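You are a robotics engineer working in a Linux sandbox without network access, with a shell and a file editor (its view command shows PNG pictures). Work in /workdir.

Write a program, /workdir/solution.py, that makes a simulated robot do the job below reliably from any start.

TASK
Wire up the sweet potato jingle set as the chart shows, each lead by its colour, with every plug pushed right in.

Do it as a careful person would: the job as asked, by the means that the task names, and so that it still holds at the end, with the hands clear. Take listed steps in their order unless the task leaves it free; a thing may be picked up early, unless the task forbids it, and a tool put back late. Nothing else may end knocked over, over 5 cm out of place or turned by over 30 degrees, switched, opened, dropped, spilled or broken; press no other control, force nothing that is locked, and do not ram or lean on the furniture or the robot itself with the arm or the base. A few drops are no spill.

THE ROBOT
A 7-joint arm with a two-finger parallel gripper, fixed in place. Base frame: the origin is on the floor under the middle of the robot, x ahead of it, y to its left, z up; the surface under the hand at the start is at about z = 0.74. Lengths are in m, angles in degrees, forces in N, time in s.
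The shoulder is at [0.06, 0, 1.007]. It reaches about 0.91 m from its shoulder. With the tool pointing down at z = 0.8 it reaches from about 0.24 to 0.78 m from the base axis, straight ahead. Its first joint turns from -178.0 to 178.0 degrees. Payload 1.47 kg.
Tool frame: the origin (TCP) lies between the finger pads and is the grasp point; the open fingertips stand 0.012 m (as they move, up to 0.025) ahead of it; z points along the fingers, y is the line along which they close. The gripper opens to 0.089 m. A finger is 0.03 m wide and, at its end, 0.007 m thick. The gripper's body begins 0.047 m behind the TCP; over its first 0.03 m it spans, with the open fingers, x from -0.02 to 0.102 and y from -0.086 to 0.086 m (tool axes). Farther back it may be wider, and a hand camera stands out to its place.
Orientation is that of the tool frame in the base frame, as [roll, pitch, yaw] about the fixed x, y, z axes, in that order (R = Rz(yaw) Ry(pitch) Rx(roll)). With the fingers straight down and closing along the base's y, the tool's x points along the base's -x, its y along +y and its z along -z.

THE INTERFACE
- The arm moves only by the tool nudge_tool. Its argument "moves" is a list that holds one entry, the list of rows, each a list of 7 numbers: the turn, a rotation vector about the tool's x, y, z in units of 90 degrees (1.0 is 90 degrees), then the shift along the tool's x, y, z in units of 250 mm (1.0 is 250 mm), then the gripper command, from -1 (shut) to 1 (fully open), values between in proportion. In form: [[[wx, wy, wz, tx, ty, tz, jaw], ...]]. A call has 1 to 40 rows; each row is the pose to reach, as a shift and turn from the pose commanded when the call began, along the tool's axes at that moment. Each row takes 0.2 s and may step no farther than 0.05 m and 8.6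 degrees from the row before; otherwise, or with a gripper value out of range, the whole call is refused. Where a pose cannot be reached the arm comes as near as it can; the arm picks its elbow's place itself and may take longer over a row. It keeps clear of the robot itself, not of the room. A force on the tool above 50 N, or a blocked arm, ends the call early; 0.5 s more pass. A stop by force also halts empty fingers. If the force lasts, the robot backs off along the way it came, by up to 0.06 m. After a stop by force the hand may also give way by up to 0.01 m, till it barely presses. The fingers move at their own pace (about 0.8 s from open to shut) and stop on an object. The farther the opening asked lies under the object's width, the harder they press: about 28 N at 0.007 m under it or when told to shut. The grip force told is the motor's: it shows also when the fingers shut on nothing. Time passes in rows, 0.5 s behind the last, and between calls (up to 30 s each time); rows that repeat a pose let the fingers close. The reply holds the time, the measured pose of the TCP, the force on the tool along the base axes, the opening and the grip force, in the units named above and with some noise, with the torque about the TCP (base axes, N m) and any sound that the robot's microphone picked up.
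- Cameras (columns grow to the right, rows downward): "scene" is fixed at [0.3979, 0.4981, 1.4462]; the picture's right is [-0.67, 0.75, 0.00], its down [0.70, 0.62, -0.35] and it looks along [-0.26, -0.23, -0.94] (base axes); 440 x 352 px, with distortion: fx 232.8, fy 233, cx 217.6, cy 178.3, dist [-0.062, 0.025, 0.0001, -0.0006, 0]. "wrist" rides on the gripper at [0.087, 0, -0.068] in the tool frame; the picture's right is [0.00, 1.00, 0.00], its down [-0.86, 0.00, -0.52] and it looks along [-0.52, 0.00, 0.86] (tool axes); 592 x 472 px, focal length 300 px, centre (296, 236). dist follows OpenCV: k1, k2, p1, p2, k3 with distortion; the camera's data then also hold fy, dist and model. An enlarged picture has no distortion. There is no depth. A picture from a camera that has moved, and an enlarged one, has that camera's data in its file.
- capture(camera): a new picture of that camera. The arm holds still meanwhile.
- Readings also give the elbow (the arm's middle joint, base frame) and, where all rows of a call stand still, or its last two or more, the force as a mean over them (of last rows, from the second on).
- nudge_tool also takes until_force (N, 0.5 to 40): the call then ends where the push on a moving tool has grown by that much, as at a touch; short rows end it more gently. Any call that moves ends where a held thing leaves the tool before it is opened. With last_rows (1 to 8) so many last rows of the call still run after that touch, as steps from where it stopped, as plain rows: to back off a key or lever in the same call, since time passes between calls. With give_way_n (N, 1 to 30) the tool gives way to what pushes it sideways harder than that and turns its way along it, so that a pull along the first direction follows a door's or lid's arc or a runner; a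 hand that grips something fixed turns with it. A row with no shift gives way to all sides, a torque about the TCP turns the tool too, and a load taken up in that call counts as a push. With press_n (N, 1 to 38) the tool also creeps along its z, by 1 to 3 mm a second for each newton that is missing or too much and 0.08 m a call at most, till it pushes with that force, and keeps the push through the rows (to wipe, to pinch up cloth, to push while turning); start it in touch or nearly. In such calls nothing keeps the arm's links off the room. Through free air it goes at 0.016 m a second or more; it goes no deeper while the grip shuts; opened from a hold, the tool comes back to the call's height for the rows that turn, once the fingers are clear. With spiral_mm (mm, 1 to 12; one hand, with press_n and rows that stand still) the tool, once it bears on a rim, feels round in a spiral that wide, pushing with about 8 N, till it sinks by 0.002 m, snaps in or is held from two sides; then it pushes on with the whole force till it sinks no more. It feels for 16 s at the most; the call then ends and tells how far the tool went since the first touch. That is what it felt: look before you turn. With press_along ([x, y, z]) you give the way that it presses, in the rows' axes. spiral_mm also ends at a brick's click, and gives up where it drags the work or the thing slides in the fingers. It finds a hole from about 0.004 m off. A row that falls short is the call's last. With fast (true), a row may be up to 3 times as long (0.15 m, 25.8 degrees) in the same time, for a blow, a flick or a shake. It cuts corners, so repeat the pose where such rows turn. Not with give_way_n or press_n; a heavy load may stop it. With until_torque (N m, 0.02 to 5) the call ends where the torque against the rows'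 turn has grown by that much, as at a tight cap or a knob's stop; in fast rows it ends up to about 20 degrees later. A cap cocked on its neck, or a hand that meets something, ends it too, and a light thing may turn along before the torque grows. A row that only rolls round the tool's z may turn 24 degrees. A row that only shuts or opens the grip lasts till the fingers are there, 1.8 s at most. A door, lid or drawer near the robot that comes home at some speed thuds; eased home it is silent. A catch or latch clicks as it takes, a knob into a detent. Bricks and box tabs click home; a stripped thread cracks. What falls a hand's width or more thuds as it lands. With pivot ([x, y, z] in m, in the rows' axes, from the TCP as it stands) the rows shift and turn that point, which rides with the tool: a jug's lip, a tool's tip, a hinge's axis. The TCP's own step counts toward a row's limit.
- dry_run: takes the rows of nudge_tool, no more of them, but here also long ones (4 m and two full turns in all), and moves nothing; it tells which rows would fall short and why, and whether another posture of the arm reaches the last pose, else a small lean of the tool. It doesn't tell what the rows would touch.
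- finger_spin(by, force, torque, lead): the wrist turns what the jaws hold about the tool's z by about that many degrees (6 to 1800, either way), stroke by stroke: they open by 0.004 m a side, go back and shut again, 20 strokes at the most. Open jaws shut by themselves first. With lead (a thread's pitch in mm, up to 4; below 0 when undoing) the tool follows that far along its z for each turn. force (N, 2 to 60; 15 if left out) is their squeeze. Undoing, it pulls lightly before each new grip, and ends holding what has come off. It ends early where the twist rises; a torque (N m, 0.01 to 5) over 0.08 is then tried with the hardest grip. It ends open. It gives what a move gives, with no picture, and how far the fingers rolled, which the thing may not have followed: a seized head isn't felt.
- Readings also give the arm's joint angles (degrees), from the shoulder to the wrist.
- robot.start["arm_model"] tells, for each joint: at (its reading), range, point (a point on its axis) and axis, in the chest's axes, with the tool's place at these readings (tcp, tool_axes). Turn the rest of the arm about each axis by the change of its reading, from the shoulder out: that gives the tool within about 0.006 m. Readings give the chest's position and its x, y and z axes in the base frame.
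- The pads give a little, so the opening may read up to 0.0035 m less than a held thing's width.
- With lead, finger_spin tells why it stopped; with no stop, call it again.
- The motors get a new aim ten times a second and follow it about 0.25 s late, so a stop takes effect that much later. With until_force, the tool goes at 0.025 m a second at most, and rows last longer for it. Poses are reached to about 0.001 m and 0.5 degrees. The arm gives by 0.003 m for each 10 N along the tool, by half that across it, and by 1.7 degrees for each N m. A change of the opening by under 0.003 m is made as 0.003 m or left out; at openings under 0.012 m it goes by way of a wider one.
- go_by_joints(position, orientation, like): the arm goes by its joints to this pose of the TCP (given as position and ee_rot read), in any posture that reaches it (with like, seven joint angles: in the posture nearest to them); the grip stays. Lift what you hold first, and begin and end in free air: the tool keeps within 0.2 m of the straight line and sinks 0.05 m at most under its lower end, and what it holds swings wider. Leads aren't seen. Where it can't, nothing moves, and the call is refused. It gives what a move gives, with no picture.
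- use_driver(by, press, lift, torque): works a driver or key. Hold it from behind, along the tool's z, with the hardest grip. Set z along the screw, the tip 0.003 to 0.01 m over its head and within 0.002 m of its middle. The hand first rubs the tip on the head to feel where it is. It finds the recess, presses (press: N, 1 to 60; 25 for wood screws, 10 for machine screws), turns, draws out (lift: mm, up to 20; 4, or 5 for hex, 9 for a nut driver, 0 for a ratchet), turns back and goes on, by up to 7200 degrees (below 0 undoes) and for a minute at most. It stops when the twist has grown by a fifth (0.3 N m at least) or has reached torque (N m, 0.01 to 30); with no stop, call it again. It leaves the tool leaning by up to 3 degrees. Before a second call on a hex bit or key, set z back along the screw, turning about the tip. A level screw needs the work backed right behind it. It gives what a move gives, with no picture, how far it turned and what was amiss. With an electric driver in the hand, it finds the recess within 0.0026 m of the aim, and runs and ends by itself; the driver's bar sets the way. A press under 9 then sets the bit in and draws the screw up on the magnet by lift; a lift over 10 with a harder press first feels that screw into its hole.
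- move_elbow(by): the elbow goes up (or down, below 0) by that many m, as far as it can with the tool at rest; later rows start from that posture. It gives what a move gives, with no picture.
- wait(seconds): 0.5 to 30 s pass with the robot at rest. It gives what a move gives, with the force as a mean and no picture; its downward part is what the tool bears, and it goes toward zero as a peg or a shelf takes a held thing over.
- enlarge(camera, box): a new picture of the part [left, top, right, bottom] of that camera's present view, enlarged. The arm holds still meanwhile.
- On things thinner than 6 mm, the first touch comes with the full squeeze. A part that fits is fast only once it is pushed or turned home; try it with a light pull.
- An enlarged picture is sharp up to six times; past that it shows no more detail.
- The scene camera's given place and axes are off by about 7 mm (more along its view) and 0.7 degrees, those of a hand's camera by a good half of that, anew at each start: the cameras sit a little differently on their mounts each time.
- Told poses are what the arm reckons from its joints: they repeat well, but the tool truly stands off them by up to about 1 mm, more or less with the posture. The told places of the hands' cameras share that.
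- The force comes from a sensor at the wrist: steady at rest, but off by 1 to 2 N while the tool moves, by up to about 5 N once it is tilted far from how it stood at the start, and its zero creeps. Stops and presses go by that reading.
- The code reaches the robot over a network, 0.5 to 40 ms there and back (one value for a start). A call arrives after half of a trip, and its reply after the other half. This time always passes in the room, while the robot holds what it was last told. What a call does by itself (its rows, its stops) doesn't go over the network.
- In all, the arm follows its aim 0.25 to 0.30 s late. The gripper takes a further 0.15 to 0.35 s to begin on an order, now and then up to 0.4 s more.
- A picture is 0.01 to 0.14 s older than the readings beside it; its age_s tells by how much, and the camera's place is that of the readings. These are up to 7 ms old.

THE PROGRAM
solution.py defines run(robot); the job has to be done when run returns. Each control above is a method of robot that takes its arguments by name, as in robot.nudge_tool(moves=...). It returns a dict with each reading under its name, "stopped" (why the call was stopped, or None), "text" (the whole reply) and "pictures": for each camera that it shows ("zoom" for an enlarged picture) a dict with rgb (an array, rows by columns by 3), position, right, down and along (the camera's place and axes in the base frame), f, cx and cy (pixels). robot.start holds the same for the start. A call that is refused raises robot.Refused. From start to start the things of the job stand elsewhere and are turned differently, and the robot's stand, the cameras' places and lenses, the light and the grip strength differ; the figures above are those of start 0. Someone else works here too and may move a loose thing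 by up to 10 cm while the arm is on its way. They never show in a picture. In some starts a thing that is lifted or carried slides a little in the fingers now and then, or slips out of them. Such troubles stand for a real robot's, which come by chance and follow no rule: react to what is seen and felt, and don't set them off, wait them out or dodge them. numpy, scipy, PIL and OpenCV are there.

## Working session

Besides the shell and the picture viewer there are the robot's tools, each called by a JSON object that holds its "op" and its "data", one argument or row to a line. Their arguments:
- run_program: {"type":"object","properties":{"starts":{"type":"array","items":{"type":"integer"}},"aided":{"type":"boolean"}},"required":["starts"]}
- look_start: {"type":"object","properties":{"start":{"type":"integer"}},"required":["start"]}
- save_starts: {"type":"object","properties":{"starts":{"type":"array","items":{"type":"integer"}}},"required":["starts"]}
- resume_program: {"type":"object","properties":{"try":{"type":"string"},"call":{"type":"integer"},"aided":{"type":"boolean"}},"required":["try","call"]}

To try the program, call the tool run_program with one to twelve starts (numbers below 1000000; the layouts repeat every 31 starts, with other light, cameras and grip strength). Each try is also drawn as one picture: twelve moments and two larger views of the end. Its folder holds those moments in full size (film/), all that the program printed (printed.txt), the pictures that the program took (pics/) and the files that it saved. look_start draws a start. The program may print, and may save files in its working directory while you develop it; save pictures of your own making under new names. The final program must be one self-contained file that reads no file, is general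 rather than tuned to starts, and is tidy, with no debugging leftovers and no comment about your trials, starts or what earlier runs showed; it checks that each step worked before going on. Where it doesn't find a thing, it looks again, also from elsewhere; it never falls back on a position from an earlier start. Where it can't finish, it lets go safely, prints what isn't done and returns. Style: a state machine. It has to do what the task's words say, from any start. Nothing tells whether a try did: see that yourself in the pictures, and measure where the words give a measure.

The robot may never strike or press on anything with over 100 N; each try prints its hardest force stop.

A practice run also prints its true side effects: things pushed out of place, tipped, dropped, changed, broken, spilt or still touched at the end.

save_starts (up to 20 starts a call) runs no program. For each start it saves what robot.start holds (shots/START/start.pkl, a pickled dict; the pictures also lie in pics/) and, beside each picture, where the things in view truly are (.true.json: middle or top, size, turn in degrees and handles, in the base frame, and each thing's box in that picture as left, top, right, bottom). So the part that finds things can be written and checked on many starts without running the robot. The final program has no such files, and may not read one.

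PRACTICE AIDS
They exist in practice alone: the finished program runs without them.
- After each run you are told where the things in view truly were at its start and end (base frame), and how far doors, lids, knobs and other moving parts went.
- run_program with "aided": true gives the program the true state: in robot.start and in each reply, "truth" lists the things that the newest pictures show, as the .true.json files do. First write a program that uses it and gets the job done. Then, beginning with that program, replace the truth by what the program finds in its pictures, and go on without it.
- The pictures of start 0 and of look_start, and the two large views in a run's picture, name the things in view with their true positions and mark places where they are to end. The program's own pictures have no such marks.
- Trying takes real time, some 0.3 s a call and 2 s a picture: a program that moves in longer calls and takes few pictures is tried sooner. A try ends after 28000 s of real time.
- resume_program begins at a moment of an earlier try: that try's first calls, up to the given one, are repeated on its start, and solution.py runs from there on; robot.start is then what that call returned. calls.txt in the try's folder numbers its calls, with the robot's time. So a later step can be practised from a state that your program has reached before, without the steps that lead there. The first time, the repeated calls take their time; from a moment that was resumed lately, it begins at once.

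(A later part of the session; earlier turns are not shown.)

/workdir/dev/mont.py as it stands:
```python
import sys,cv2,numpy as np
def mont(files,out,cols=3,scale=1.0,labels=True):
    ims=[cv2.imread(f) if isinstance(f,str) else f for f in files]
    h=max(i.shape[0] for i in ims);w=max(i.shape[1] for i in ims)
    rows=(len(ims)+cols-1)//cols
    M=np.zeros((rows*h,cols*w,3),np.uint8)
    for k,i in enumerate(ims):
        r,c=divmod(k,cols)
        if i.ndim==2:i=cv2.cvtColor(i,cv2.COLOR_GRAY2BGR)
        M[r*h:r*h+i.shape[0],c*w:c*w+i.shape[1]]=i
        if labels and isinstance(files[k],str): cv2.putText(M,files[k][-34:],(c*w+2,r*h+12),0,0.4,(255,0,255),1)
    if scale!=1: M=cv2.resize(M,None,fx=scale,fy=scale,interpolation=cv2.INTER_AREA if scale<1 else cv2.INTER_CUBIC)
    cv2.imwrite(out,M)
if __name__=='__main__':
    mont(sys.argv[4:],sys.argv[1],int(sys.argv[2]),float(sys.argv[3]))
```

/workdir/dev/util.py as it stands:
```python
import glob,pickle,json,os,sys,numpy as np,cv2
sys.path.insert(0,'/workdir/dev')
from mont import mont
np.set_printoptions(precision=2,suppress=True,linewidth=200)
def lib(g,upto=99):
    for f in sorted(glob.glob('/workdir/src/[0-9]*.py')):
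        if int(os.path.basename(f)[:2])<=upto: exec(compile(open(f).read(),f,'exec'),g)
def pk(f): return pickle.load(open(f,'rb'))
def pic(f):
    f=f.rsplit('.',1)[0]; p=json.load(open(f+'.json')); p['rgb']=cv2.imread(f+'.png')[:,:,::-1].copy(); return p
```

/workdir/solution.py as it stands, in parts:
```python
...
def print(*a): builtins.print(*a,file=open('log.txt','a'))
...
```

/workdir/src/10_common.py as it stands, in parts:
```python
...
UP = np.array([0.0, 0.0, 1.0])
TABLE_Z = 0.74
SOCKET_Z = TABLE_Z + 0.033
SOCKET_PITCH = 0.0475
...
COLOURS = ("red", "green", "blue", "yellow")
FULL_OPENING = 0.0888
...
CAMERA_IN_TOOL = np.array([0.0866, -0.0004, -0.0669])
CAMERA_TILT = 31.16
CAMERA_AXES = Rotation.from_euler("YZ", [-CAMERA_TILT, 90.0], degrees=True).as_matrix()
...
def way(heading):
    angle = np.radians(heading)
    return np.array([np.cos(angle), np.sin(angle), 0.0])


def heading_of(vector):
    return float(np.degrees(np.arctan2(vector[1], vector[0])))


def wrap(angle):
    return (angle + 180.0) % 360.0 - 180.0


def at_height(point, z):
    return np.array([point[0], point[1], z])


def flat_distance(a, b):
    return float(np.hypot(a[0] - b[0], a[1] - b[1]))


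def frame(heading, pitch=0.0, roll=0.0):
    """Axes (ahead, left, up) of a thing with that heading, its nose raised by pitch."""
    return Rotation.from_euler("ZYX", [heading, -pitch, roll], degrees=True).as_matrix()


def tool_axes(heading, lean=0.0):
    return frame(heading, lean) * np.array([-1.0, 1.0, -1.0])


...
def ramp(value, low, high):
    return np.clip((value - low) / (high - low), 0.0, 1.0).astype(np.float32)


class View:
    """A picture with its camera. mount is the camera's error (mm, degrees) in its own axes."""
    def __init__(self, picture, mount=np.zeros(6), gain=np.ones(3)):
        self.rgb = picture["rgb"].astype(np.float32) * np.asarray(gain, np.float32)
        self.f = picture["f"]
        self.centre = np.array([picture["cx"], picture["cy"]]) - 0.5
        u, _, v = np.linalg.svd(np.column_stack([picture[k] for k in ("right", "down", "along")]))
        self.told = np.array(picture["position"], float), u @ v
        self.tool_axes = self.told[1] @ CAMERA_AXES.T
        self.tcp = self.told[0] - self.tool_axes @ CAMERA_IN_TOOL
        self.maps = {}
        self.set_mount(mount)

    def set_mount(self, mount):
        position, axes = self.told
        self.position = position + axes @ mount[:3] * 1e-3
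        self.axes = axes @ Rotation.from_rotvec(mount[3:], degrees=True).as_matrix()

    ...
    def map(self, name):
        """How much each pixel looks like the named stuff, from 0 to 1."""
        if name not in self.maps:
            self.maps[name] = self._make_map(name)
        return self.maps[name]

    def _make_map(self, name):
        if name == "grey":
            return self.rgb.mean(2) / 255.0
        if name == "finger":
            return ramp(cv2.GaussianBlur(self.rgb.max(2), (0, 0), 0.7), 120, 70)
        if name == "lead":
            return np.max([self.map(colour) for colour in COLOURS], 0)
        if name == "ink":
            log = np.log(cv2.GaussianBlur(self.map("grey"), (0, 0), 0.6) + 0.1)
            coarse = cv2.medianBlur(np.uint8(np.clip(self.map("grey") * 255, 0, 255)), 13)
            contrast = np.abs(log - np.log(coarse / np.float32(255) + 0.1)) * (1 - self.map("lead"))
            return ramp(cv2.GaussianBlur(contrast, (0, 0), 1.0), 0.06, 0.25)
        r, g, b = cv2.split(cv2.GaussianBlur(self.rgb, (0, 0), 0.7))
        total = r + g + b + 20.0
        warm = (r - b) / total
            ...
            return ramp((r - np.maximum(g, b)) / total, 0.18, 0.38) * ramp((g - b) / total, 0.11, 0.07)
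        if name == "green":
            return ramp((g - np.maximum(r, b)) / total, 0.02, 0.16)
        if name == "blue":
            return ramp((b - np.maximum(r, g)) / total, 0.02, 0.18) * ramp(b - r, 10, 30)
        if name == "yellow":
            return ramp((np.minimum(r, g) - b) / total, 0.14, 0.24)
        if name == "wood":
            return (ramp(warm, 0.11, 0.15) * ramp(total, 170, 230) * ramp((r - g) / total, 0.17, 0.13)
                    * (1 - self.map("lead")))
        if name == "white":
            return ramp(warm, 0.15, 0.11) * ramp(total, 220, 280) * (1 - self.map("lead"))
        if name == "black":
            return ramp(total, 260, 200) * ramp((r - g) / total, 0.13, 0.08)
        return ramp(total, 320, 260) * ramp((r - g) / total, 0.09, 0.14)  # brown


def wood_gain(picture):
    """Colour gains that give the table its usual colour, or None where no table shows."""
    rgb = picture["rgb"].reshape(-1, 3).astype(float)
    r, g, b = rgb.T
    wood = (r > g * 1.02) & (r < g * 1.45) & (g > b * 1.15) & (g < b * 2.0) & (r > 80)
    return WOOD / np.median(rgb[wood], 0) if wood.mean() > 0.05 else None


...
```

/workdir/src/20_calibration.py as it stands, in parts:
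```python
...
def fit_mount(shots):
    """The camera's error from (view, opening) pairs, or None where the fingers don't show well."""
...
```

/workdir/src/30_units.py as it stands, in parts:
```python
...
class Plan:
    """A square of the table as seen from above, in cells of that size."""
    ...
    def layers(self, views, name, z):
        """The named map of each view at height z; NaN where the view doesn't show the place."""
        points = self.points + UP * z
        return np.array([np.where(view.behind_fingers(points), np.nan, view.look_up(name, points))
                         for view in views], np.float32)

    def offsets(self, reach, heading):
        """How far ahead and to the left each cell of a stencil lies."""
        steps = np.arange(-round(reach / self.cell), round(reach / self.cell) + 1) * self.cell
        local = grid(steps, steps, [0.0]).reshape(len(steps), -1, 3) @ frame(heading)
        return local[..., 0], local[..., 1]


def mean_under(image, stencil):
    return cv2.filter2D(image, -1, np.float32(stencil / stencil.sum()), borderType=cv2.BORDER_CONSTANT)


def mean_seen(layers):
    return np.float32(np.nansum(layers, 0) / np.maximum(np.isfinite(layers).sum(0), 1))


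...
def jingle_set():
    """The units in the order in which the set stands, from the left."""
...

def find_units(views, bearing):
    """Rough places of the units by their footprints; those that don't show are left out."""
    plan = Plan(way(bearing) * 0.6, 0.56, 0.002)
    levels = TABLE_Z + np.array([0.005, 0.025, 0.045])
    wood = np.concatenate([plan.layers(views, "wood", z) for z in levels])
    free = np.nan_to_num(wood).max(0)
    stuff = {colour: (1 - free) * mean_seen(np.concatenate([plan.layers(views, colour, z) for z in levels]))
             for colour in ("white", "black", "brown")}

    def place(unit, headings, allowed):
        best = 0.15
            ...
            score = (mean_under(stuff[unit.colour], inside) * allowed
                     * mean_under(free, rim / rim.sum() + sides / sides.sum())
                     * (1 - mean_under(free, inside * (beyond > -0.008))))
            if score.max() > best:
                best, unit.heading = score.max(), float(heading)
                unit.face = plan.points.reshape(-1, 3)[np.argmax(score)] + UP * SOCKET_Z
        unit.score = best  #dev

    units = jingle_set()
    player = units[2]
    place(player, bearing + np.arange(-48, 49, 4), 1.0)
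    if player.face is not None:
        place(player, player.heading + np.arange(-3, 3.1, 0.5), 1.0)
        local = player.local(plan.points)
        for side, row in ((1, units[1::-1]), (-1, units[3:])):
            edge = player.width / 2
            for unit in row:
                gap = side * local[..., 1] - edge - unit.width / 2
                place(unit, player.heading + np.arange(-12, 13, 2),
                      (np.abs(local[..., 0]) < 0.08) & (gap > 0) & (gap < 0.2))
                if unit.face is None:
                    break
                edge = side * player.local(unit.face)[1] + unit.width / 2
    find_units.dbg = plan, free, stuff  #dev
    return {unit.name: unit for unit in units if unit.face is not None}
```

View /tmp/m1.png

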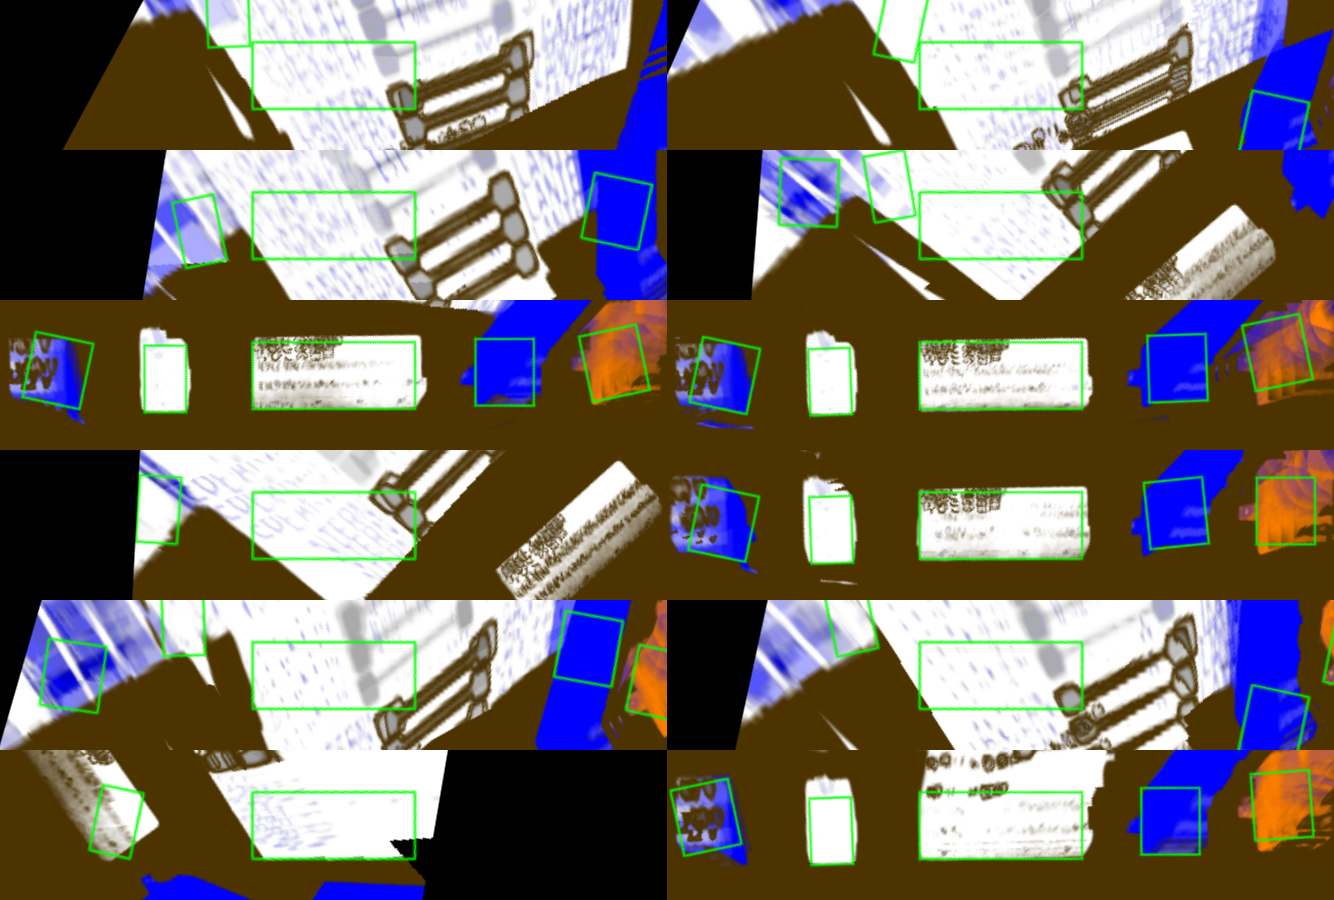

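```bash
cd /workdir && python3 - <<'E'
p='/workdir/src/30_units.py'; s=open(p).read()
a=s.index('    plan = Plan(way(bearing)'); b=s.index('    units = jingle_set()')
s=s[:a]+'''    plan = Plan(way(bearing) * 0.6, 0.56, 0.0025)
    levels = TABLE_Z + np.array([0.005, 0.02, 0.035])
    free = np.nan_to_num(np.concatenate([plan.layers(views, "table", z) for z in levels[:2]])).max(0)
    stuff = {colour: (1 - free) * mean_seen(np.concatenate([plan.layers(views, colour, z) for z in levels]))
             for colour in ("white", "black", "brown")}

    def place(unit, headings, allowed):
        best = 0.05
        for heading in headings:
            ahead, left = plan.offsets(np.hypot(unit.width / 2, 0.05) + 0.02, heading)
            beyond = np.maximum(np.abs(left) - unit.width / 2, -ahead)
            inside = ramp(beyond, 0.001, -0.001) * (ahead < 0.05)
            rim = ramp(beyond, -0.001, 0.001) * (beyond < 0.015) * (ahead < 0.02)
            score = mean_under(stuff[unit.colour], inside * np.where(beyond > -0.008, 3, 1)) ** 2 * allowed
            for part in (ahead < 0, (ahead > 0) & (left > 0), (ahead > 0) & (left < 0)):
                score = score * mean_under(free, rim * part)
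            if score.max() > best:
                best, unit.heading = score.max(), float(heading)
                unit.face = plan.points.reshape(-1, 3)[np.argmax(score)] + UP * SOCKET_Z
        unit.score = best  #dev

'''+s[b:]
s=s.replace("place(unit, player.heading + np.arange(-12, 13, 2),\n                      (np.abs","place(unit, [player.heading], (np.abs").replace("np.arange(-3, 3.1, 0.5)","np.arange(-3, 4)")
open(p,'w').write(s)
p='/workdir/src/10_common.py'; s=open(p).read()
s=s.replace('''        if name == "lead":
''','''        if name == "table":
            return cv2.medianBlur(np.uint8(self.map("wood") * 255), 11) / np.float32(255)
        if name == "lead":
''')
open(p,'w').write(s)
E
python3 dev/t_units.py
```

```text
0 1.9s P 0.735 az 60 pla 0.36 h36 d0.000 l0.000 R0.776 a28 | spe 0.42 h36 d-0.078 l-0.325 R0.611 a3 | lan 0.40 h36 d-0.057 l-0.461 R0.638 a-9
2 1.9s P 0.608 az 52 sen 0.51 h66 d0.058 l0.214 R0.652 a10 | pla 0.28 h66 d0.000 l0.000 R0.592 a-10 | spe 0.23 h66 d-0.080 l-0.191 R0.583 a-30
5 1.8s P 0.556 az 40 pla 0.35 h82 d0.000 l0.000 R0.702 a-39 | spe 0.10 h82 d-0.070 l-0.330 R0.906 a-58
7 1.8s P 0.733 az 56 pla 0.45 h37 d0.000 l0.000 R0.745 a23
9 1.9s P 0.649 az 41 bat 0.26 h45 d-0.008 l0.339 R0.685 a29 | sen 0.55 h45 d-0.001 l0.205 R0.638 a18 | pla 0.47 h45 d0.000 l0.000 R0.606 a-0 | spe 0.41 h45 d0.001 l-0.205 R0.642 a-19 | lan 0.32 h45 d0.007 l-0.341 R0.704 a-29
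14 1.8s P 0.598 az 48 bat 0.26 h54 d0.052 l0.355 R0.700 a29 | sen 0.55 h54 d0.034 l0.218 R0.628 a18 | pla 0.46 h54 d0.000 l0.000 R0.563 a-2 | spe 0.26 h54 d-0.039 l-0.198 R0.567 a-23 | lan 0.17 h54 d-0.046 l-0.317 R0.617 a-33
15 1.8s P 0.752 az 62 pla 0.44 h42 d0.000 l0.000 R0.773 a24
18 1.8s P 0.600 az 59 bat 0.28 h44 d-0.009 l0.338 R0.767 a44 | sen 0.49 h44 d-0.004 l0.207 R0.685 a36 | pla 0.47 h44 d0.000 l0.000 R0.591 a20 | spe 0.29 h44 d0.000 l-0.203 R0.557 a-1 | lan 0.33 h44 d0.009 l-0.341 R0.583 a-14
20 1.8s P 0.419 az 48 sen 0.08 h-6 d0.004 l0.124 R0.794 a63 | pla 0.30 h-6 d0.000 l0.000 R0.684 a58
27 1.8s P 0.569 az 51 sen 0.29 h10 d0.010 l0.138 R0.819 a51 | pla 0.21 h10 d0.000 l0.000 R0.711 a44 | spe 0.50 h10 d0.079 l-0.184 R0.666 a28
29 1.8s P 0.736 az 34 bat 0.09 h53 d-0.078 l0.510 R0.692 a26 | sen 0.29 h53 d0.034 l0.288 R0.739 a6 | pla 0.40 h53 d0.000 l0.000 R0.730 a-16
30 1.8s P 0.686 az 43 bat 0.20 h55 d0.064 l0.350 R0.762 a20 | sen 0.56 h55 d0.035 l0.218 R0.699 a11 | pla 0.51 h55 d0.000 l0.000 R0.657 a-8 | spe 0.32 h55 d-0.035 l-0.188 R0.674 a-24 | lan 0.33 h55 d-0.054 l-0.321 R0.723 a-34
```

View /tmp/m1.png

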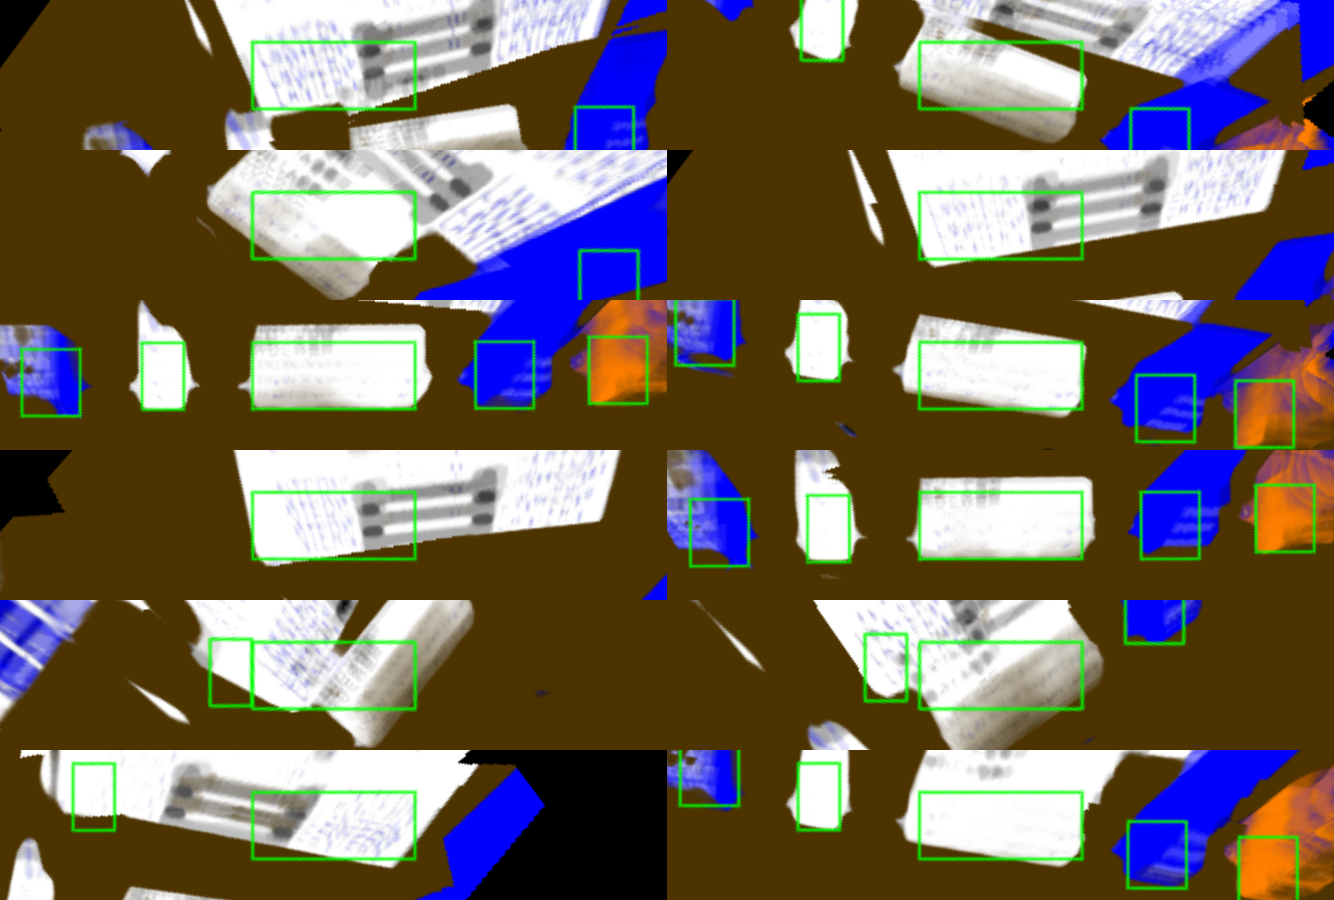

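```bash
cd /workdir && cat > /tmp/d.py <<'E'
import sys; sys.path.insert(0,'dev')
from util import *
lib(globals(),30)
M=pk('/tmp/M.pkl'); s=15
V=[View(pk(f'runs/010_start{s}/{n}.pkl'),*M[s]) for n in('o2','ur','uc','ul')]
u=find_units(V,heading_of(V[0].tcp)); plan,free,st=find_units.dbg; P=u['player']
ahead,left=plan.offsets(.13,P.heading); beyond=np.maximum(np.abs(left)-P.width/2,-ahead)
rim=ramp(beyond,-.001,.001)*(beyond<.015)*(ahead<.02); i,j=np.round((P.face-plan.corner)[:2]/plan.cell).astype(int); n=len(rim)//2
for part in (ahead < 0, (ahead > 0) & (left > 0), (ahead > 0) & (left < 0)):
    k=rim*part; print(k.sum(),mean_under(free,k)[i,j],(free[i-n:i+n+1,j-n:j+n+1]*k).sum()/k.sum())
print(free.min(),free.max(),free.dtype, np.isnan(st['white']).sum())
E
python3 /tmp/d.py; sed -n 75,105p src/30_units.py
```

```text
530.15674 0.9109434 0.91094345
51.32685 0.94240427 0.94240427
50.131275 1.0 1.0
0.0 1.0 float32 0

    def place(unit, headings, allowed):
        best = 0.05
        for heading in headings:
            ahead, left = plan.offsets(np.hypot(unit.width / 2, 0.05) + 0.02, heading)
            beyond = np.maximum(np.abs(left) - unit.width / 2, -ahead)
            inside = ramp(beyond, 0.001, -0.001) * (ahead < 0.05)
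            rim = ramp(beyond, -0.001, 0.001) * (beyond < 0.015) * (ahead < 0.02)
            score = mean_under(stuff[unit.colour], inside * np.where(beyond > -0.008, 3, 1)) ** 2 * allowed
            for part in (ahead < 0, (ahead > 0) & (left > 0), (ahead > 0) & (left < 0)):
                score = score * mean_under(free, rim * part)
            if score.max() > best:
                best, unit.heading = score.max(), float(heading)
                unit.face = plan.points.reshape(-1, 3)[np.argmax(score)] + UP * SOCKET_Z
        unit.score = best  #dev

    units = jingle_set()
    player = units[2]
    place(player, bearing + np.arange(-48, 49, 4), 1.0)
    if player.face is not None:
        place(player, player.heading + np.arange(-3, 4), 1.0)
        local = player.local(plan.points)
        for side, row in ((1, units[1::-1]), (-1, units[3:])):
            edge = player.width / 2
            for unit in row:
                gap = side * local[..., 1] - edge - unit.width / 2
                place(unit, [player.heading], (np.abs(local[..., 0]) < 0.08) & (gap > 0) & (gap < 0.2))
                if unit.face is None:
                    break
                edge = side * player.local(unit.face)[1] + unit.width / 2
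    find_units.dbg = plan, free, stuff  #dev
```

```bash
cd /workdir && python3 - <<'E'
p='/workdir/src/30_units.py'; s=open(p).read()
s=s.replace('''            score = mean_under(stuff[unit.colour], inside * np.where(beyond > -0.008, 3, 1)) ** 2 * allowed
            for part in (ahead < 0, (ahead > 0) & (left > 0), (ahead > 0) & (left < 0)):
                score = score * mean_under(free, rim * part)
''','''            score = mean_under(stuff[unit.colour], inside) * mean_under(free, rim * (ahead < 0)) * allowed
            for end in (left > unit.width / 2 - 0.02, left < 0.02 - unit.width / 2):
                score *= (mean_under(free, rim * end * (ahead > 0))
                          * mean_under(1 - free, inside * end * (ahead < 0.02)))
''')
open(p,'w').write(s)
E
python3 dev/t_units.py
```

```text
0 2.5s P 0.750 az 60 pla 0.20 h38 d0.000 l0.000 R0.778 a25 | spe 0.07 h38 d-0.080 l-0.323 R0.623 a1 | lan 0.19 h38 d-0.068 l-0.456 R0.647 a-11
2 2.4s P 0.618 az 52 sen 0.37 h65 d0.049 l0.216 R0.654 a11 | pla 0.15 h65 d0.000 l0.000 R0.600 a-9 | spe 0.08 h65 d-0.080 l-0.197 R0.588 a-29
5 2.4s P 0.702 az 45 bat 0.15 h45 d0.009 l0.334 R0.767 a29 | sen 0.52 h45 d-0.009 l0.200 R0.694 a20 | pla 0.17 h45 d0.000 l0.000 R0.661 a4 | spe 0.37 h45 d-0.000 l-0.209 R0.680 a-14 | lan 0.18 h45 d0.003 l-0.343 R0.727 a-24
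7 2.4s P 0.601 az 50 bat 0.18 h45 d0.001 l0.345 R0.711 a38 | sen 0.52 h45 d-0.002 l0.207 R0.633 a28 | pla 0.25 h45 d0.000 l0.000 R0.567 a10 | spe 0.25 h45 d0.004 l-0.205 R0.574 a-11 | lan 0.22 h45 d0.006 l-0.341 R0.616 a-24
9 2.4s P 0.651 az 41 bat 0.11 h45 d0.002 l0.339 R0.695 a29 | sen 0.52 h45 d-0.003 l0.207 R0.638 a18 | pla 0.37 h45 d0.000 l0.000 R0.608 a-1 | spe 0.34 h45 d0.001 l-0.202 R0.643 a-19 | lan 0.19 h45 d0.008 l-0.339 R0.707 a-29
14 2.4s P 0.601 az 49 bat 0.17 h45 d0.005 l0.346 R0.710 a37 | sen 0.48 h45 d0.001 l0.209 R0.632 a28 | pla 0.27 h45 d0.000 l0.000 R0.565 a9 | spe 0.15 h45 d0.001 l-0.203 R0.572 a-12 | lan 0.11 h45 d0.009 l-0.336 R0.621 a-24
15 2.3s P 0.766 az 61 pla 0.20 h44 d0.000 l0.000 R0.778 a22
18 2.4s P 0.600 az 59 bat 0.14 h44 d0.002 l0.341 R0.777 a44 | sen 0.42 h44 d-0.004 l0.207 R0.685 a36 | pla 0.35 h44 d0.000 l0.000 R0.591 a20 | spe 0.21 h44 d0.007 l-0.203 R0.564 a-1 | lan 0.20 h44 d0.012 l-0.341 R0.587 a-14
20 2.4s P 0.673 az 47 pla 0.15 h12 d0.000 l0.000 R0.781 a38 | spe 0.27 h12 d0.021 l-0.295 R0.662 a16 | lan 0.06 h12 d0.080 l-0.397 R0.699 a7
27 2.4s P 0.773 az 48 bat 0.11 h42 d-0.078 l0.341 R0.797 a35 | sen 0.23 h42 d-0.079 l0.214 R0.730 a27 | pla 0.12 h42 d0.000 l0.000 R0.738 a9 | spe 0.42 h42 d-0.068 l-0.198 R0.665 a-7 | lan 0.34 h42 d-0.060 l-0.334 R0.702 a-18
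29 2.4s P 0.762 az 35 sen 0.16 h46 d0.010 l0.293 R0.754 a14 | pla 0.17 h46 d0.000 l0.000 R0.728 a-8
30 2.5s P 0.701 az 45 bat 0.11 h45 d0.006 l0.341 R0.769 a30 | sen 0.44 h45 d-0.004 l0.207 R0.702 a21 | pla 0.41 h45 d0.000 l0.000 R0.659 a4 | spe 0.33 h45 d0.002 l-0.202 R0.677 a-13 | lan 0.23 h45 d0.005 l-0.338 R0.723 a-24
```

```bash
cd /workdir && python3 - <<'E'
p='/workdir/src/30_units.py'; s=open(p).read()
a=s.index('def find_units')
s=s[:a]+'''def footprint_score(plan, free, stuff, width, heading):
    """How well each cell suits as the middle of the face of a box with bare table around it."""
    ahead, left = plan.offsets(np.hypot(width / 2, 0.05) + 0.02, heading)
    beyond = np.maximum(np.abs(left) - width / 2, -ahead)
    inside = ramp(beyond, 0.002, -0.002) * (ahead < 0.05)
    rim = ramp(beyond, -0.002, 0.002) * (beyond < 0.018) * (ahead < 0.022)
    score = mean_under(stuff, inside) * mean_under(free, rim * (ahead < 0))
    for end in (left > width / 2 - 0.02, left < 0.02 - width / 2):
        score *= mean_under(free, rim * end * (ahead > 0)) * mean_under(1 - free, inside * end * (ahead < 0.02))
    return np.sqrt(np.maximum(score, 0.0))


def row_beside(player, plan, scores):
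    """The best places of the other units in a row with the player, and their summed score."""
    units, local = jingle_set(), player.local(plan.points)
    found, total = {"player": player}, 0.0
    for side, wing in ((1, units[1::-1]), (-1, units[3:])):
        edge = player.width / 2
        for unit in wing:
            gap = side * local[..., 1] - edge - unit.width / 2
            score = scores[unit.name] * ((np.abs(local[..., 0]) < 0.05) & (gap > 0.02) & (gap < 0.16))
            if score.max() < 0.2:
                break
            unit.face, unit.heading = plan.best(score) + UP * SOCKET_Z, player.heading
            found[unit.name], total = unit, total + score.max()
            edge = side * player.local(unit.face)[1] + unit.width / 2
    return found, total


def find_units(views, bearing):
    """Rough places of the units by their footprints; those that don't show are left out."""
    plan = Plan(way(bearing) * 0.6, 0.56, 0.004)
    levels = TABLE_Z + np.array([0.005, 0.02, 0.035])
    free = np.nan_to_num(np.concatenate([plan.layers(views, "table", z) for z in levels[:2]])).max(0)
    stuff = {colour: (1 - free) * mean_seen(np.concatenate([plan.layers(views, colour, z) for z in levels]))
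             for colour in ("white", "black", "brown")}
    best, best_total = {}, 0.0
    for heading in bearing + np.arange(-45, 46, 3):
        scores = {unit.name: footprint_score(plan, free, stuff[unit.colour], unit.width, heading)
                  for unit in jingle_set()}
        left_over = scores["player"]
        while left_over.max() > 0.2:
            player = jingle_set()[2]
            player.face, player.heading = plan.best(left_over) + UP * SOCKET_Z, float(heading)
            found, total = row_beside(player, plan, scores)
            if total + 2 * left_over.max() > best_total:
                best, best_total = found, total + 2 * left_over.max()
            left_over = left_over * (plan.distance(player.face) > 0.08)
    return best
'''
s=s.replace('''    def offsets(self''','''    def best(self, score):
        return self.points.reshape(-1, 3)[np.argmax(score)]

    def distance(self, point):
        return np.linalg.norm((self.points - point)[..., :2], axis=-1)

    def offsets(self''')
open(p,'w').write(s)
p='/workdir/src/10_common.py'; s=open(p).read()
s=s.replace("ramp(warm, 0.11, 0.15)","ramp(warm, 0.125, 0.15)").replace("ramp(warm, 0.15, 0.11)","ramp(warm, 0.15, 0.125)")
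open(p,'w').write(s)
E
cat > dev/t_units.py <<'E'
from util import *
import time
lib(globals(),30)
M=pk('/tmp/M.pkl'); ims=[]; U={}
for names in (('o2','ur','uc','ul'),('ur','ul')):
  for s in M:
    V=[View(pk(f'runs/010_start{s}/{n}.pkl'),*M[s]) for n in names]
    t=time.time(); u=find_units(V,heading_of(V[0].tcp)); P=u['player']
    U.setdefault(s,{k:(x.face,x.heading) for k,x in u.items()})
    print(s,'%.1fs'%(time.time()-t),'P %.3f az %.0f h %.0f'%(P.face@way(P.heading),heading_of(P.face),P.heading),' | '.join('%s %.0f %.0f'%(k[:3],*P.local(x.face)[:2]*1e3) for k,x in u.items() if k!='player'),'R%.3f'%flat_distance(u.get('battery',P).face,[.06,0]))
pickle.dump(U,open('/tmp/U.pkl','wb'))
E
python3 dev/t_units.py
```

```text
0 5.2s P 0.655 az 54 h 45 sen -4 204 | bat 8 334 | spe -4 -206 | lan 1 -342 R0.782
2 5.1s P 0.602 az 54 h 45 sen 1 204 | bat 7 339 | spe 2 -201 | lan 5 -339 R0.743
5 4.8s P 0.701 az 45 h 45 sen -8 201 | bat 9 331 | spe -0 -209 | lan 5 -345 R0.766
7 4.8s P 0.599 az 50 h 44 sen -4 204 | bat -4 342 | spe 7 -206 | lan 15 -342 R0.712
9 4.9s P 0.648 az 40 h 46 sen 3 209 | bat 10 345 | spe 0 -201 | lan 4 -337 R0.696
14 4.9s P 0.601 az 50 h 45 sen 1 204 | bat 4 342 | spe 2 -212 | lan 10 -339 R0.709
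15 4.8s P 0.602 az 50 h 45 sen -13 204 | bat -11 331 | spe 4 -206 | lan 11 -342 R0.697
18 4.9s P 0.595 az 59 h 43 sen -6 209 | bat -4 345 | spe 11 -203 | lan 20 -339 R0.778
20 4.9s P 0.658 az 41 h 41 sen -30 199 | bat -15 345 | spe 16 -203 | lan 30 -347 R0.714
27 4.8s P 0.699 az 49 h 41 sen -16 200 | bat -19 336 | spe 8 -209 | lan 17 -345 R0.794
29 5.0s P 0.601 az 46 h 36 sen -37 200 | bat -46 336 | spe 30 -196 | lan 45 -345 R0.692
30 4.9s P 0.698 az 45 h 47 sen 6 209 | bat 26 350 | spe -2 -201 | lan -6 -337 R0.778
0 4.7s P 0.646 az 55 h 41 sen -20 194 | bat -32 332 | spe 2 -210 | lan 7 -348 R0.773
2 4.6s P 0.596 az 54 h 44 sen -6 206 | bat -8 342 | spe 0 -201 | lan -1 -339 R0.734
5 4.6s P 0.687 az 45 h 50 sen 9 201 | bat 30 338 | spe -15 -200 | lan -27 -341 R0.751
7 4.5s P 0.600 az 50 h 46 sen 0 206 | bat 2 348 | spe -6 -206 | lan -5 -345 R0.707
9 4.6s P 0.648 az 41 h 45 sen -3 206 | bat -10 342 | spe 1 -204 | lan 1 -339 R0.685
14 4.6s P 0.595 az 50 h 44 sen -3 204 | bat -16 345 | spe -3 -204 | lan 2 -337 R0.695
15 4.7s P 0.597 az 50 h 43 sen -17 198 | bat -26 333 | spe 3 -206 | lan 7 -348 R0.690
18 4.6s P 0.598 az 59 h 45 sen 1 209 | bat -1 342 | spe -4 -201 | lan -2 -339 R0.766
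20 4.5s P 0.646 az 41 h 46 sen -15 204 | bat -8 340 | spe -8 -204 | lan -9 -339 R0.680
27 4.4s P 0.696 az 50 h 40 sen -22 197 | bat -37 335 | spe 9 -206 | lan 21 -347 R0.785
29 4.4s P 0.596 az 45 h 44 sen -3 204 | bat -8 342 | spe 0 -201 | lan 5 -339 R0.673
30 4.4s P 0.695 az 45 h 45 sen 2 209 | bat -0 348 | spe -1 -198 | lan -5 -331 R0.756
```

```bash
cd /workdir && python3 - <<'E'
p='/workdir/src/10_common.py'; s=open(p).read()
s=s.replace('''def tool_axes(heading, lean=0.0):
    return frame(heading, lean) * np.array([-1.0, 1.0, -1.0])
''','''def angles_of(axes):
    return Rotation.from_matrix(axes).as_euler("ZYX", degrees=True) * [1.0, -1.0, 1.0]


def tool_axes(angles):
    return frame(*angles) * FLIP
''')
s=s.replace('''TABLE_Z = 0.74
''','''FLIP = np.array([-1.0, 1.0, -1.0])
SHOULDER = np.array([0.06, 0.0, 1.007])
TABLE_Z = 0.74
''')
open(p,'w').write(s)
E
cat > src/50_hand.py <<'E'


# ---------------------------------------------------------------- the hand

def radial(position):
    return heading_of(position - SHOULDER)


def wrist_heading(position, heading, margin=0.0):
    """The heading as the wrist counts it at that place: its stop lies on the way out from the shoulder."""
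    return radial(position) + float(np.clip((heading - radial(position)) % 360.0, margin, 360.0 - margin))


class Hand:
    """Moves the tool to places with angles (heading, lean, roll), and takes pictures."""

    def __init__(self, robot):
        self.robot = robot
        self.mount, self.gain = np.zeros(6), np.ones(3)
        self.opening = FULL_OPENING
        start = robot.start
        self.angles = np.array([radial(start["position"]) + 180.0 - start["joint angles"][6], 0.0, 0.0])
        self._read(start)

    def _read(self, reply):
        self.reply = reply
        self.position, self.force = np.array(reply["position"], float), np.array(reply["force"], float)
        self.width = reply["width"]
        self.axes = Rotation.from_euler("xyz", reply["ee_rot"], degrees=True).as_matrix()
        self.angles = self.angles + wrap(angles_of(self.axes * FLIP) - self.angles)

    def _rows(self, position, angles, shares):
        jaw = float(np.clip(2 * self.opening / FULL_OPENING - 1, -1, 1))
        rows = []
        for share in shares:
            turn = Rotation.from_matrix(self.axes.T @ tool_axes(self.angles + (angles - self.angles) * share))
            shift = (position - self.position) @ self.axes * share
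            rows.append([*map(float, turn.as_rotvec(degrees=True) / 90), *map(float, shift / 0.25), jaw])
        return rows

    def _send(self, rows, **options):
        self._read(self.robot.nudge_tool(moves=[rows], **options))
        return not self.reply["stopped"]

    def move(self, position=None, angles=None, step=0.04, hold=0, **options):
        """Goes in a straight line, turning evenly; tells whether it got there."""
        position = self.position if position is None else np.asarray(position, float)
        angles = self.angles if angles is None else np.asarray(angles, float)
        for _ in range(8):
            count = 1 + int(max(np.linalg.norm(position - self.position) / step,
                                np.abs(angles - self.angles).sum() / 8.0))
            shares = np.minimum(np.arange(1, count + hold + 1) / count, 1.0)
            if not self._send(self._rows(position, angles, shares[:40]), **options):
                return False
            if len(shares) <= 40:
                break
        return np.linalg.norm(position - self.position) < 0.008 and np.abs(angles - self.angles).max() < 3

    def settle(self, position, angles, **options):
        """Goes to a near pose and works off what is left of the way."""
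        for _ in range(3):
            if not self.move(position, angles, step=0.01, hold=2, **options):
                return False
            if np.linalg.norm(position - self.position) < 0.0005:
                break
        return True

    def reaches(self, position, angles):
        count = 1 + int(np.abs(angles - self.angles).sum() / 30.0)
        rows = self._rows(position, angles, np.arange(1, count + 1) / count)
        reply = self.robot.dry_run(moves=[rows])
        return reply

    def set_opening(self, opening):
        rows = 3 + int(abs(opening - self.width) / 0.02)
        self.opening = opening
        self.move(hold=rows)

    def aim(self, target, heading, dip, distance):
        """The pose from which the camera looks down by dip at the target from that distance."""
        for _ in range(3):
            angles = np.array([heading, 90.0 - dip - CAMERA_TILT, 0.0])
            position = target - tool_axes(angles) @ (CAMERA_IN_TOOL + CAMERA_AXES[:, 2] * distance)
            heading = wrist_heading(position, heading, 12.0)
        return position, np.array([heading, angles[1], 0.0])

    def look(self, box=None):
        if box is None:
            picture = self.robot.capture(camera="wrist")["pictures"]["wrist"]
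        else:
            picture = self.robot.enlarge(camera="wrist", box=[int(edge) for edge in box])["pictures"]["zoom"]
        return View(picture, self.mount, self.gain)

    def look_at(self, point, size):
        """An enlarged picture of about that width round a point."""
        whole = self.robot.start["pictures"]["wrist"]
        limits = np.array(whole["rgb"].shape[1::-1], float)
        local = ((point - self.position) @ self.axes - CAMERA_IN_TOOL) @ CAMERA_AXES - self.mount[:3] * 1e-3
        scale = whole["f"] / max(local[2], 0.03)
        half = limits / 2 * np.clip(size * scale / limits[0], 1 / 6, 1)
        centre = np.clip(local[:2] * scale + [whole["cx"], whole["cy"]], half, limits - half)
        return self.look([*(centre - half), *(centre + half)])
E
cat > dev/wrap.py <<'E'


# ================================================================ development wrapper
import pickle, time, traceback
np.set_printoptions(precision=4, suppress=True, linewidth=250)
DEV = dict(n=0, pics=0, truth=None, t0=time.time())
def note(*a):
    with open("log.txt", "a") as f: print(*a, file=f)
def keep(name, view=None, **extra):
    p = dict(DEV["pic"] if view is None else view.picture); p.update(extra)
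    if view is not None: p.update(mount=view.mount, gain=view.gain)
    DEV["pics"] += 1; name = "k%03d_%s" % (DEV["pics"], name)
    cv2.imwrite(name + ".png", p.pop("rgb")[:, :, ::-1]); pickle.dump(p, open(name + ".pkl", "wb")); note("   [pic", name + "]")
def truth_plugs(colour):
    return [(np.array(t["centre"]), t["yaw"] + 90, t.get("tilt")) for t in DEV["truth"] or [] if t["name"] == colour + " plug" and "yaw" in t]
class Spy:
    def __init__(s, r): s.r = r; s.start = r.start; s.last = r.start
    def __getattr__(s, name):
        def call(**kw):
            DEV["n"] += 1
            r = getattr(s.r, name)(**kw)
            if name in ("capture", "enlarge"):
                DEV["truth"] = r.get("truth")
                for p in r["pictures"].values(): p.update(truth=r.get("truth"), width=s.last["width"]); DEV["pic"] = p
            elif name == "dry_run": note("  #%d dry" % DEV["n"], {k: v for k, v in r.items() if k != "pictures"})
            else:
                s.last = r; a = angles_of(Rotation.from_euler("xyz", r["ee_rot"], degrees=True).as_matrix() * FLIP)
                note("  #%d t%.0f/%.0f" % (DEV["n"], r["t"], time.time() - DEV["t0"]), "%.4f %.4f %.4f" % tuple(r["position"]), "a %.0f %.0f %.0f" % tuple(a), "F %.0f %.0f %.0f" % tuple(np.array(r["force"]) @ frame(a[0])),
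                     "w%.1f" % (r["width"] * 1e3), "q", *[round(q) for q in r["joint angles"]], *["%s=%s" % (k, v) for k, v in kw.items() if k not in ("moves", "press_along")], r["stopped"] or "",
                     *[l for l in r["text"].split("\n") if "sound" in l or "heard" in l or "short" in l])
            return r
        return call
_run = run
def run(robot):
    try: _run(Spy(robot))
    except Exception:
        note(traceback.format_exc()); print(traceback.format_exc()[-400:])
E
cat > dev/build.py <<'E'
"""build.py final | dev [extra.py]"""
import glob,sys,re
src=''.join(open(f).read() for f in sorted(glob.glob('/workdir/src/[0-9]*.py')))
if sys.argv[1]=='final': src=''.join(l for l in src.splitlines(True) if not l.rstrip().endswith('#dev'))
else: src+=''.join('\n'+open(f).read() for f in sys.argv[2:])+open('/workdir/dev/wrap.py').read()
compile(src,'solution.py','exec'); open('/workdir/solution.py','w').write(src); print(len(src.splitlines()),'lines')
E
python3 - <<'E'
p='/workdir/src/10_common.py'; s=open(p).read()
s=s.replace('''        self.maps = {}
''','''        self.maps = {}
        self.picture, self.mount, self.gain = picture, mount, gain  #dev
''')
open(p,'w').write(s)
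E
cat >> dev/util.py <<'E'
def kp(f):
    f=sorted(glob.glob(f.rsplit('.p',1)[0]+'.pkl'))[0][:-4]; p=pk(f+'.pkl'); p['rgb']=cv2.imread(f+'.png')[:,:,::-1].copy(); p['file']=f; return p
def note(*a): pass
def keep(*a,**k): pass
def bgr(v,k=1): return np.clip(v.rgb[:,:,::-1]*k,0,255).astype(np.uint8).copy()
E
cat > dev/x_survey.py <<'E'
def run(robot):
    hand=Hand(robot); b=50.
    hand.move(at_height(hand.position,1.12))
    hand.move(*hand.aim(at_height(way(b)*.47,TABLE_Z),b+180,85,.5)); v=hand.look(); hand.gain=wood_gain(v.picture); V=[View(v.picture,gain=hand.gain)]; keep('o',V[0])
    hand.move(at_height(way(b+8)*.47,.83),(b+270,-10,0),hold=2)
    shots=[(hand.look((86,136,506,472)),hand.width)]; keep('f88',shots[0][0]); hand.set_opening(.014); shots.append((hand.look((206,230,386,374)),hand.width)); keep('f14',shots[1][0])
    m=fit_mount(shots); note('mount',m); hand.opening=FULL_OPENING
    if m is not None: hand.mount=m
    V[0].set_mount(hand.mount)
    for az,h in((28,5),(8,-5),(5,-30)):
        hand.move(at_height(way(b+az)*.43,1.03),(b+360+h,24,0),hold=1); V.append(hand.look()); keep('u',V[-1])
    units=find_units(V,b); h=heading_of(units['sensor'].face+units['battery'].face-units['speaker'].face-units['lantern'].face)-90
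    for u in jingle_set():
        u=units[u.name]; u.heading=h
        hand.move(*hand.aim(u.face,h,35,.25),hold=2); keep(u.name,hand.look_at(u.face,u.width+.09),face=u.face,heading=h)
        if u.name=='player':
            c=u.face+way(h)*.2+UP*.09; hand.move(*hand.aim(c,h,30,.45),hold=1); keep('chart',hand.look_at(c,.5),face=u.face,heading=h)
            hand.reaches(u.face-way(h)*.03+UP*.02,np.array([radial(u.face)+380,3,0])); hand.reaches(u.face-way(h)*.03+UP*.02,np.array([radial(u.face)+340,3,0]))
    P=units['player']; c=at_height(P.face+way(h)*(.40-P.face@way(h)),TABLE_Z)
    hand.move(*hand.aim(c,h+180,82,.52),hold=1)
    for box in((0,0,340,272),(252,0,592,272),(0,60,300,300),(146,60,446,300),(292,60,592,300)): keep('t',hand.look(box),units={k:(u.face,h) for k,u in units.items()})
    hand.look(); T=[(c,truth_plugs(c)[0]) for c in COLOURS]
    for c,(p,hh,_) in T:
        hand.move(*hand.aim(p,radial(p)+180,80,.25),hold=1); keep('top_'+c,hand.look_at(p,.13))
        hand.move(at_height(p,.9),(wrist_heading(p,hh),8,0))
        hand.opening=.034; hand.move(at_height(p,.83),hold=2); keep('hov_'+c,hand.look_at(p,.1)); hand.opening=FULL_OPENING; hand.move(at_height(p,.92))
    print('P %.2f %.2f R %.3f'%(P.face@way(h),P.face@way(h+90),flat_distance(units['battery'].face,SHOULDER)),m)
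E
python3 dev/build.py dev dev/x_survey.py
```

```text
553 lines
```

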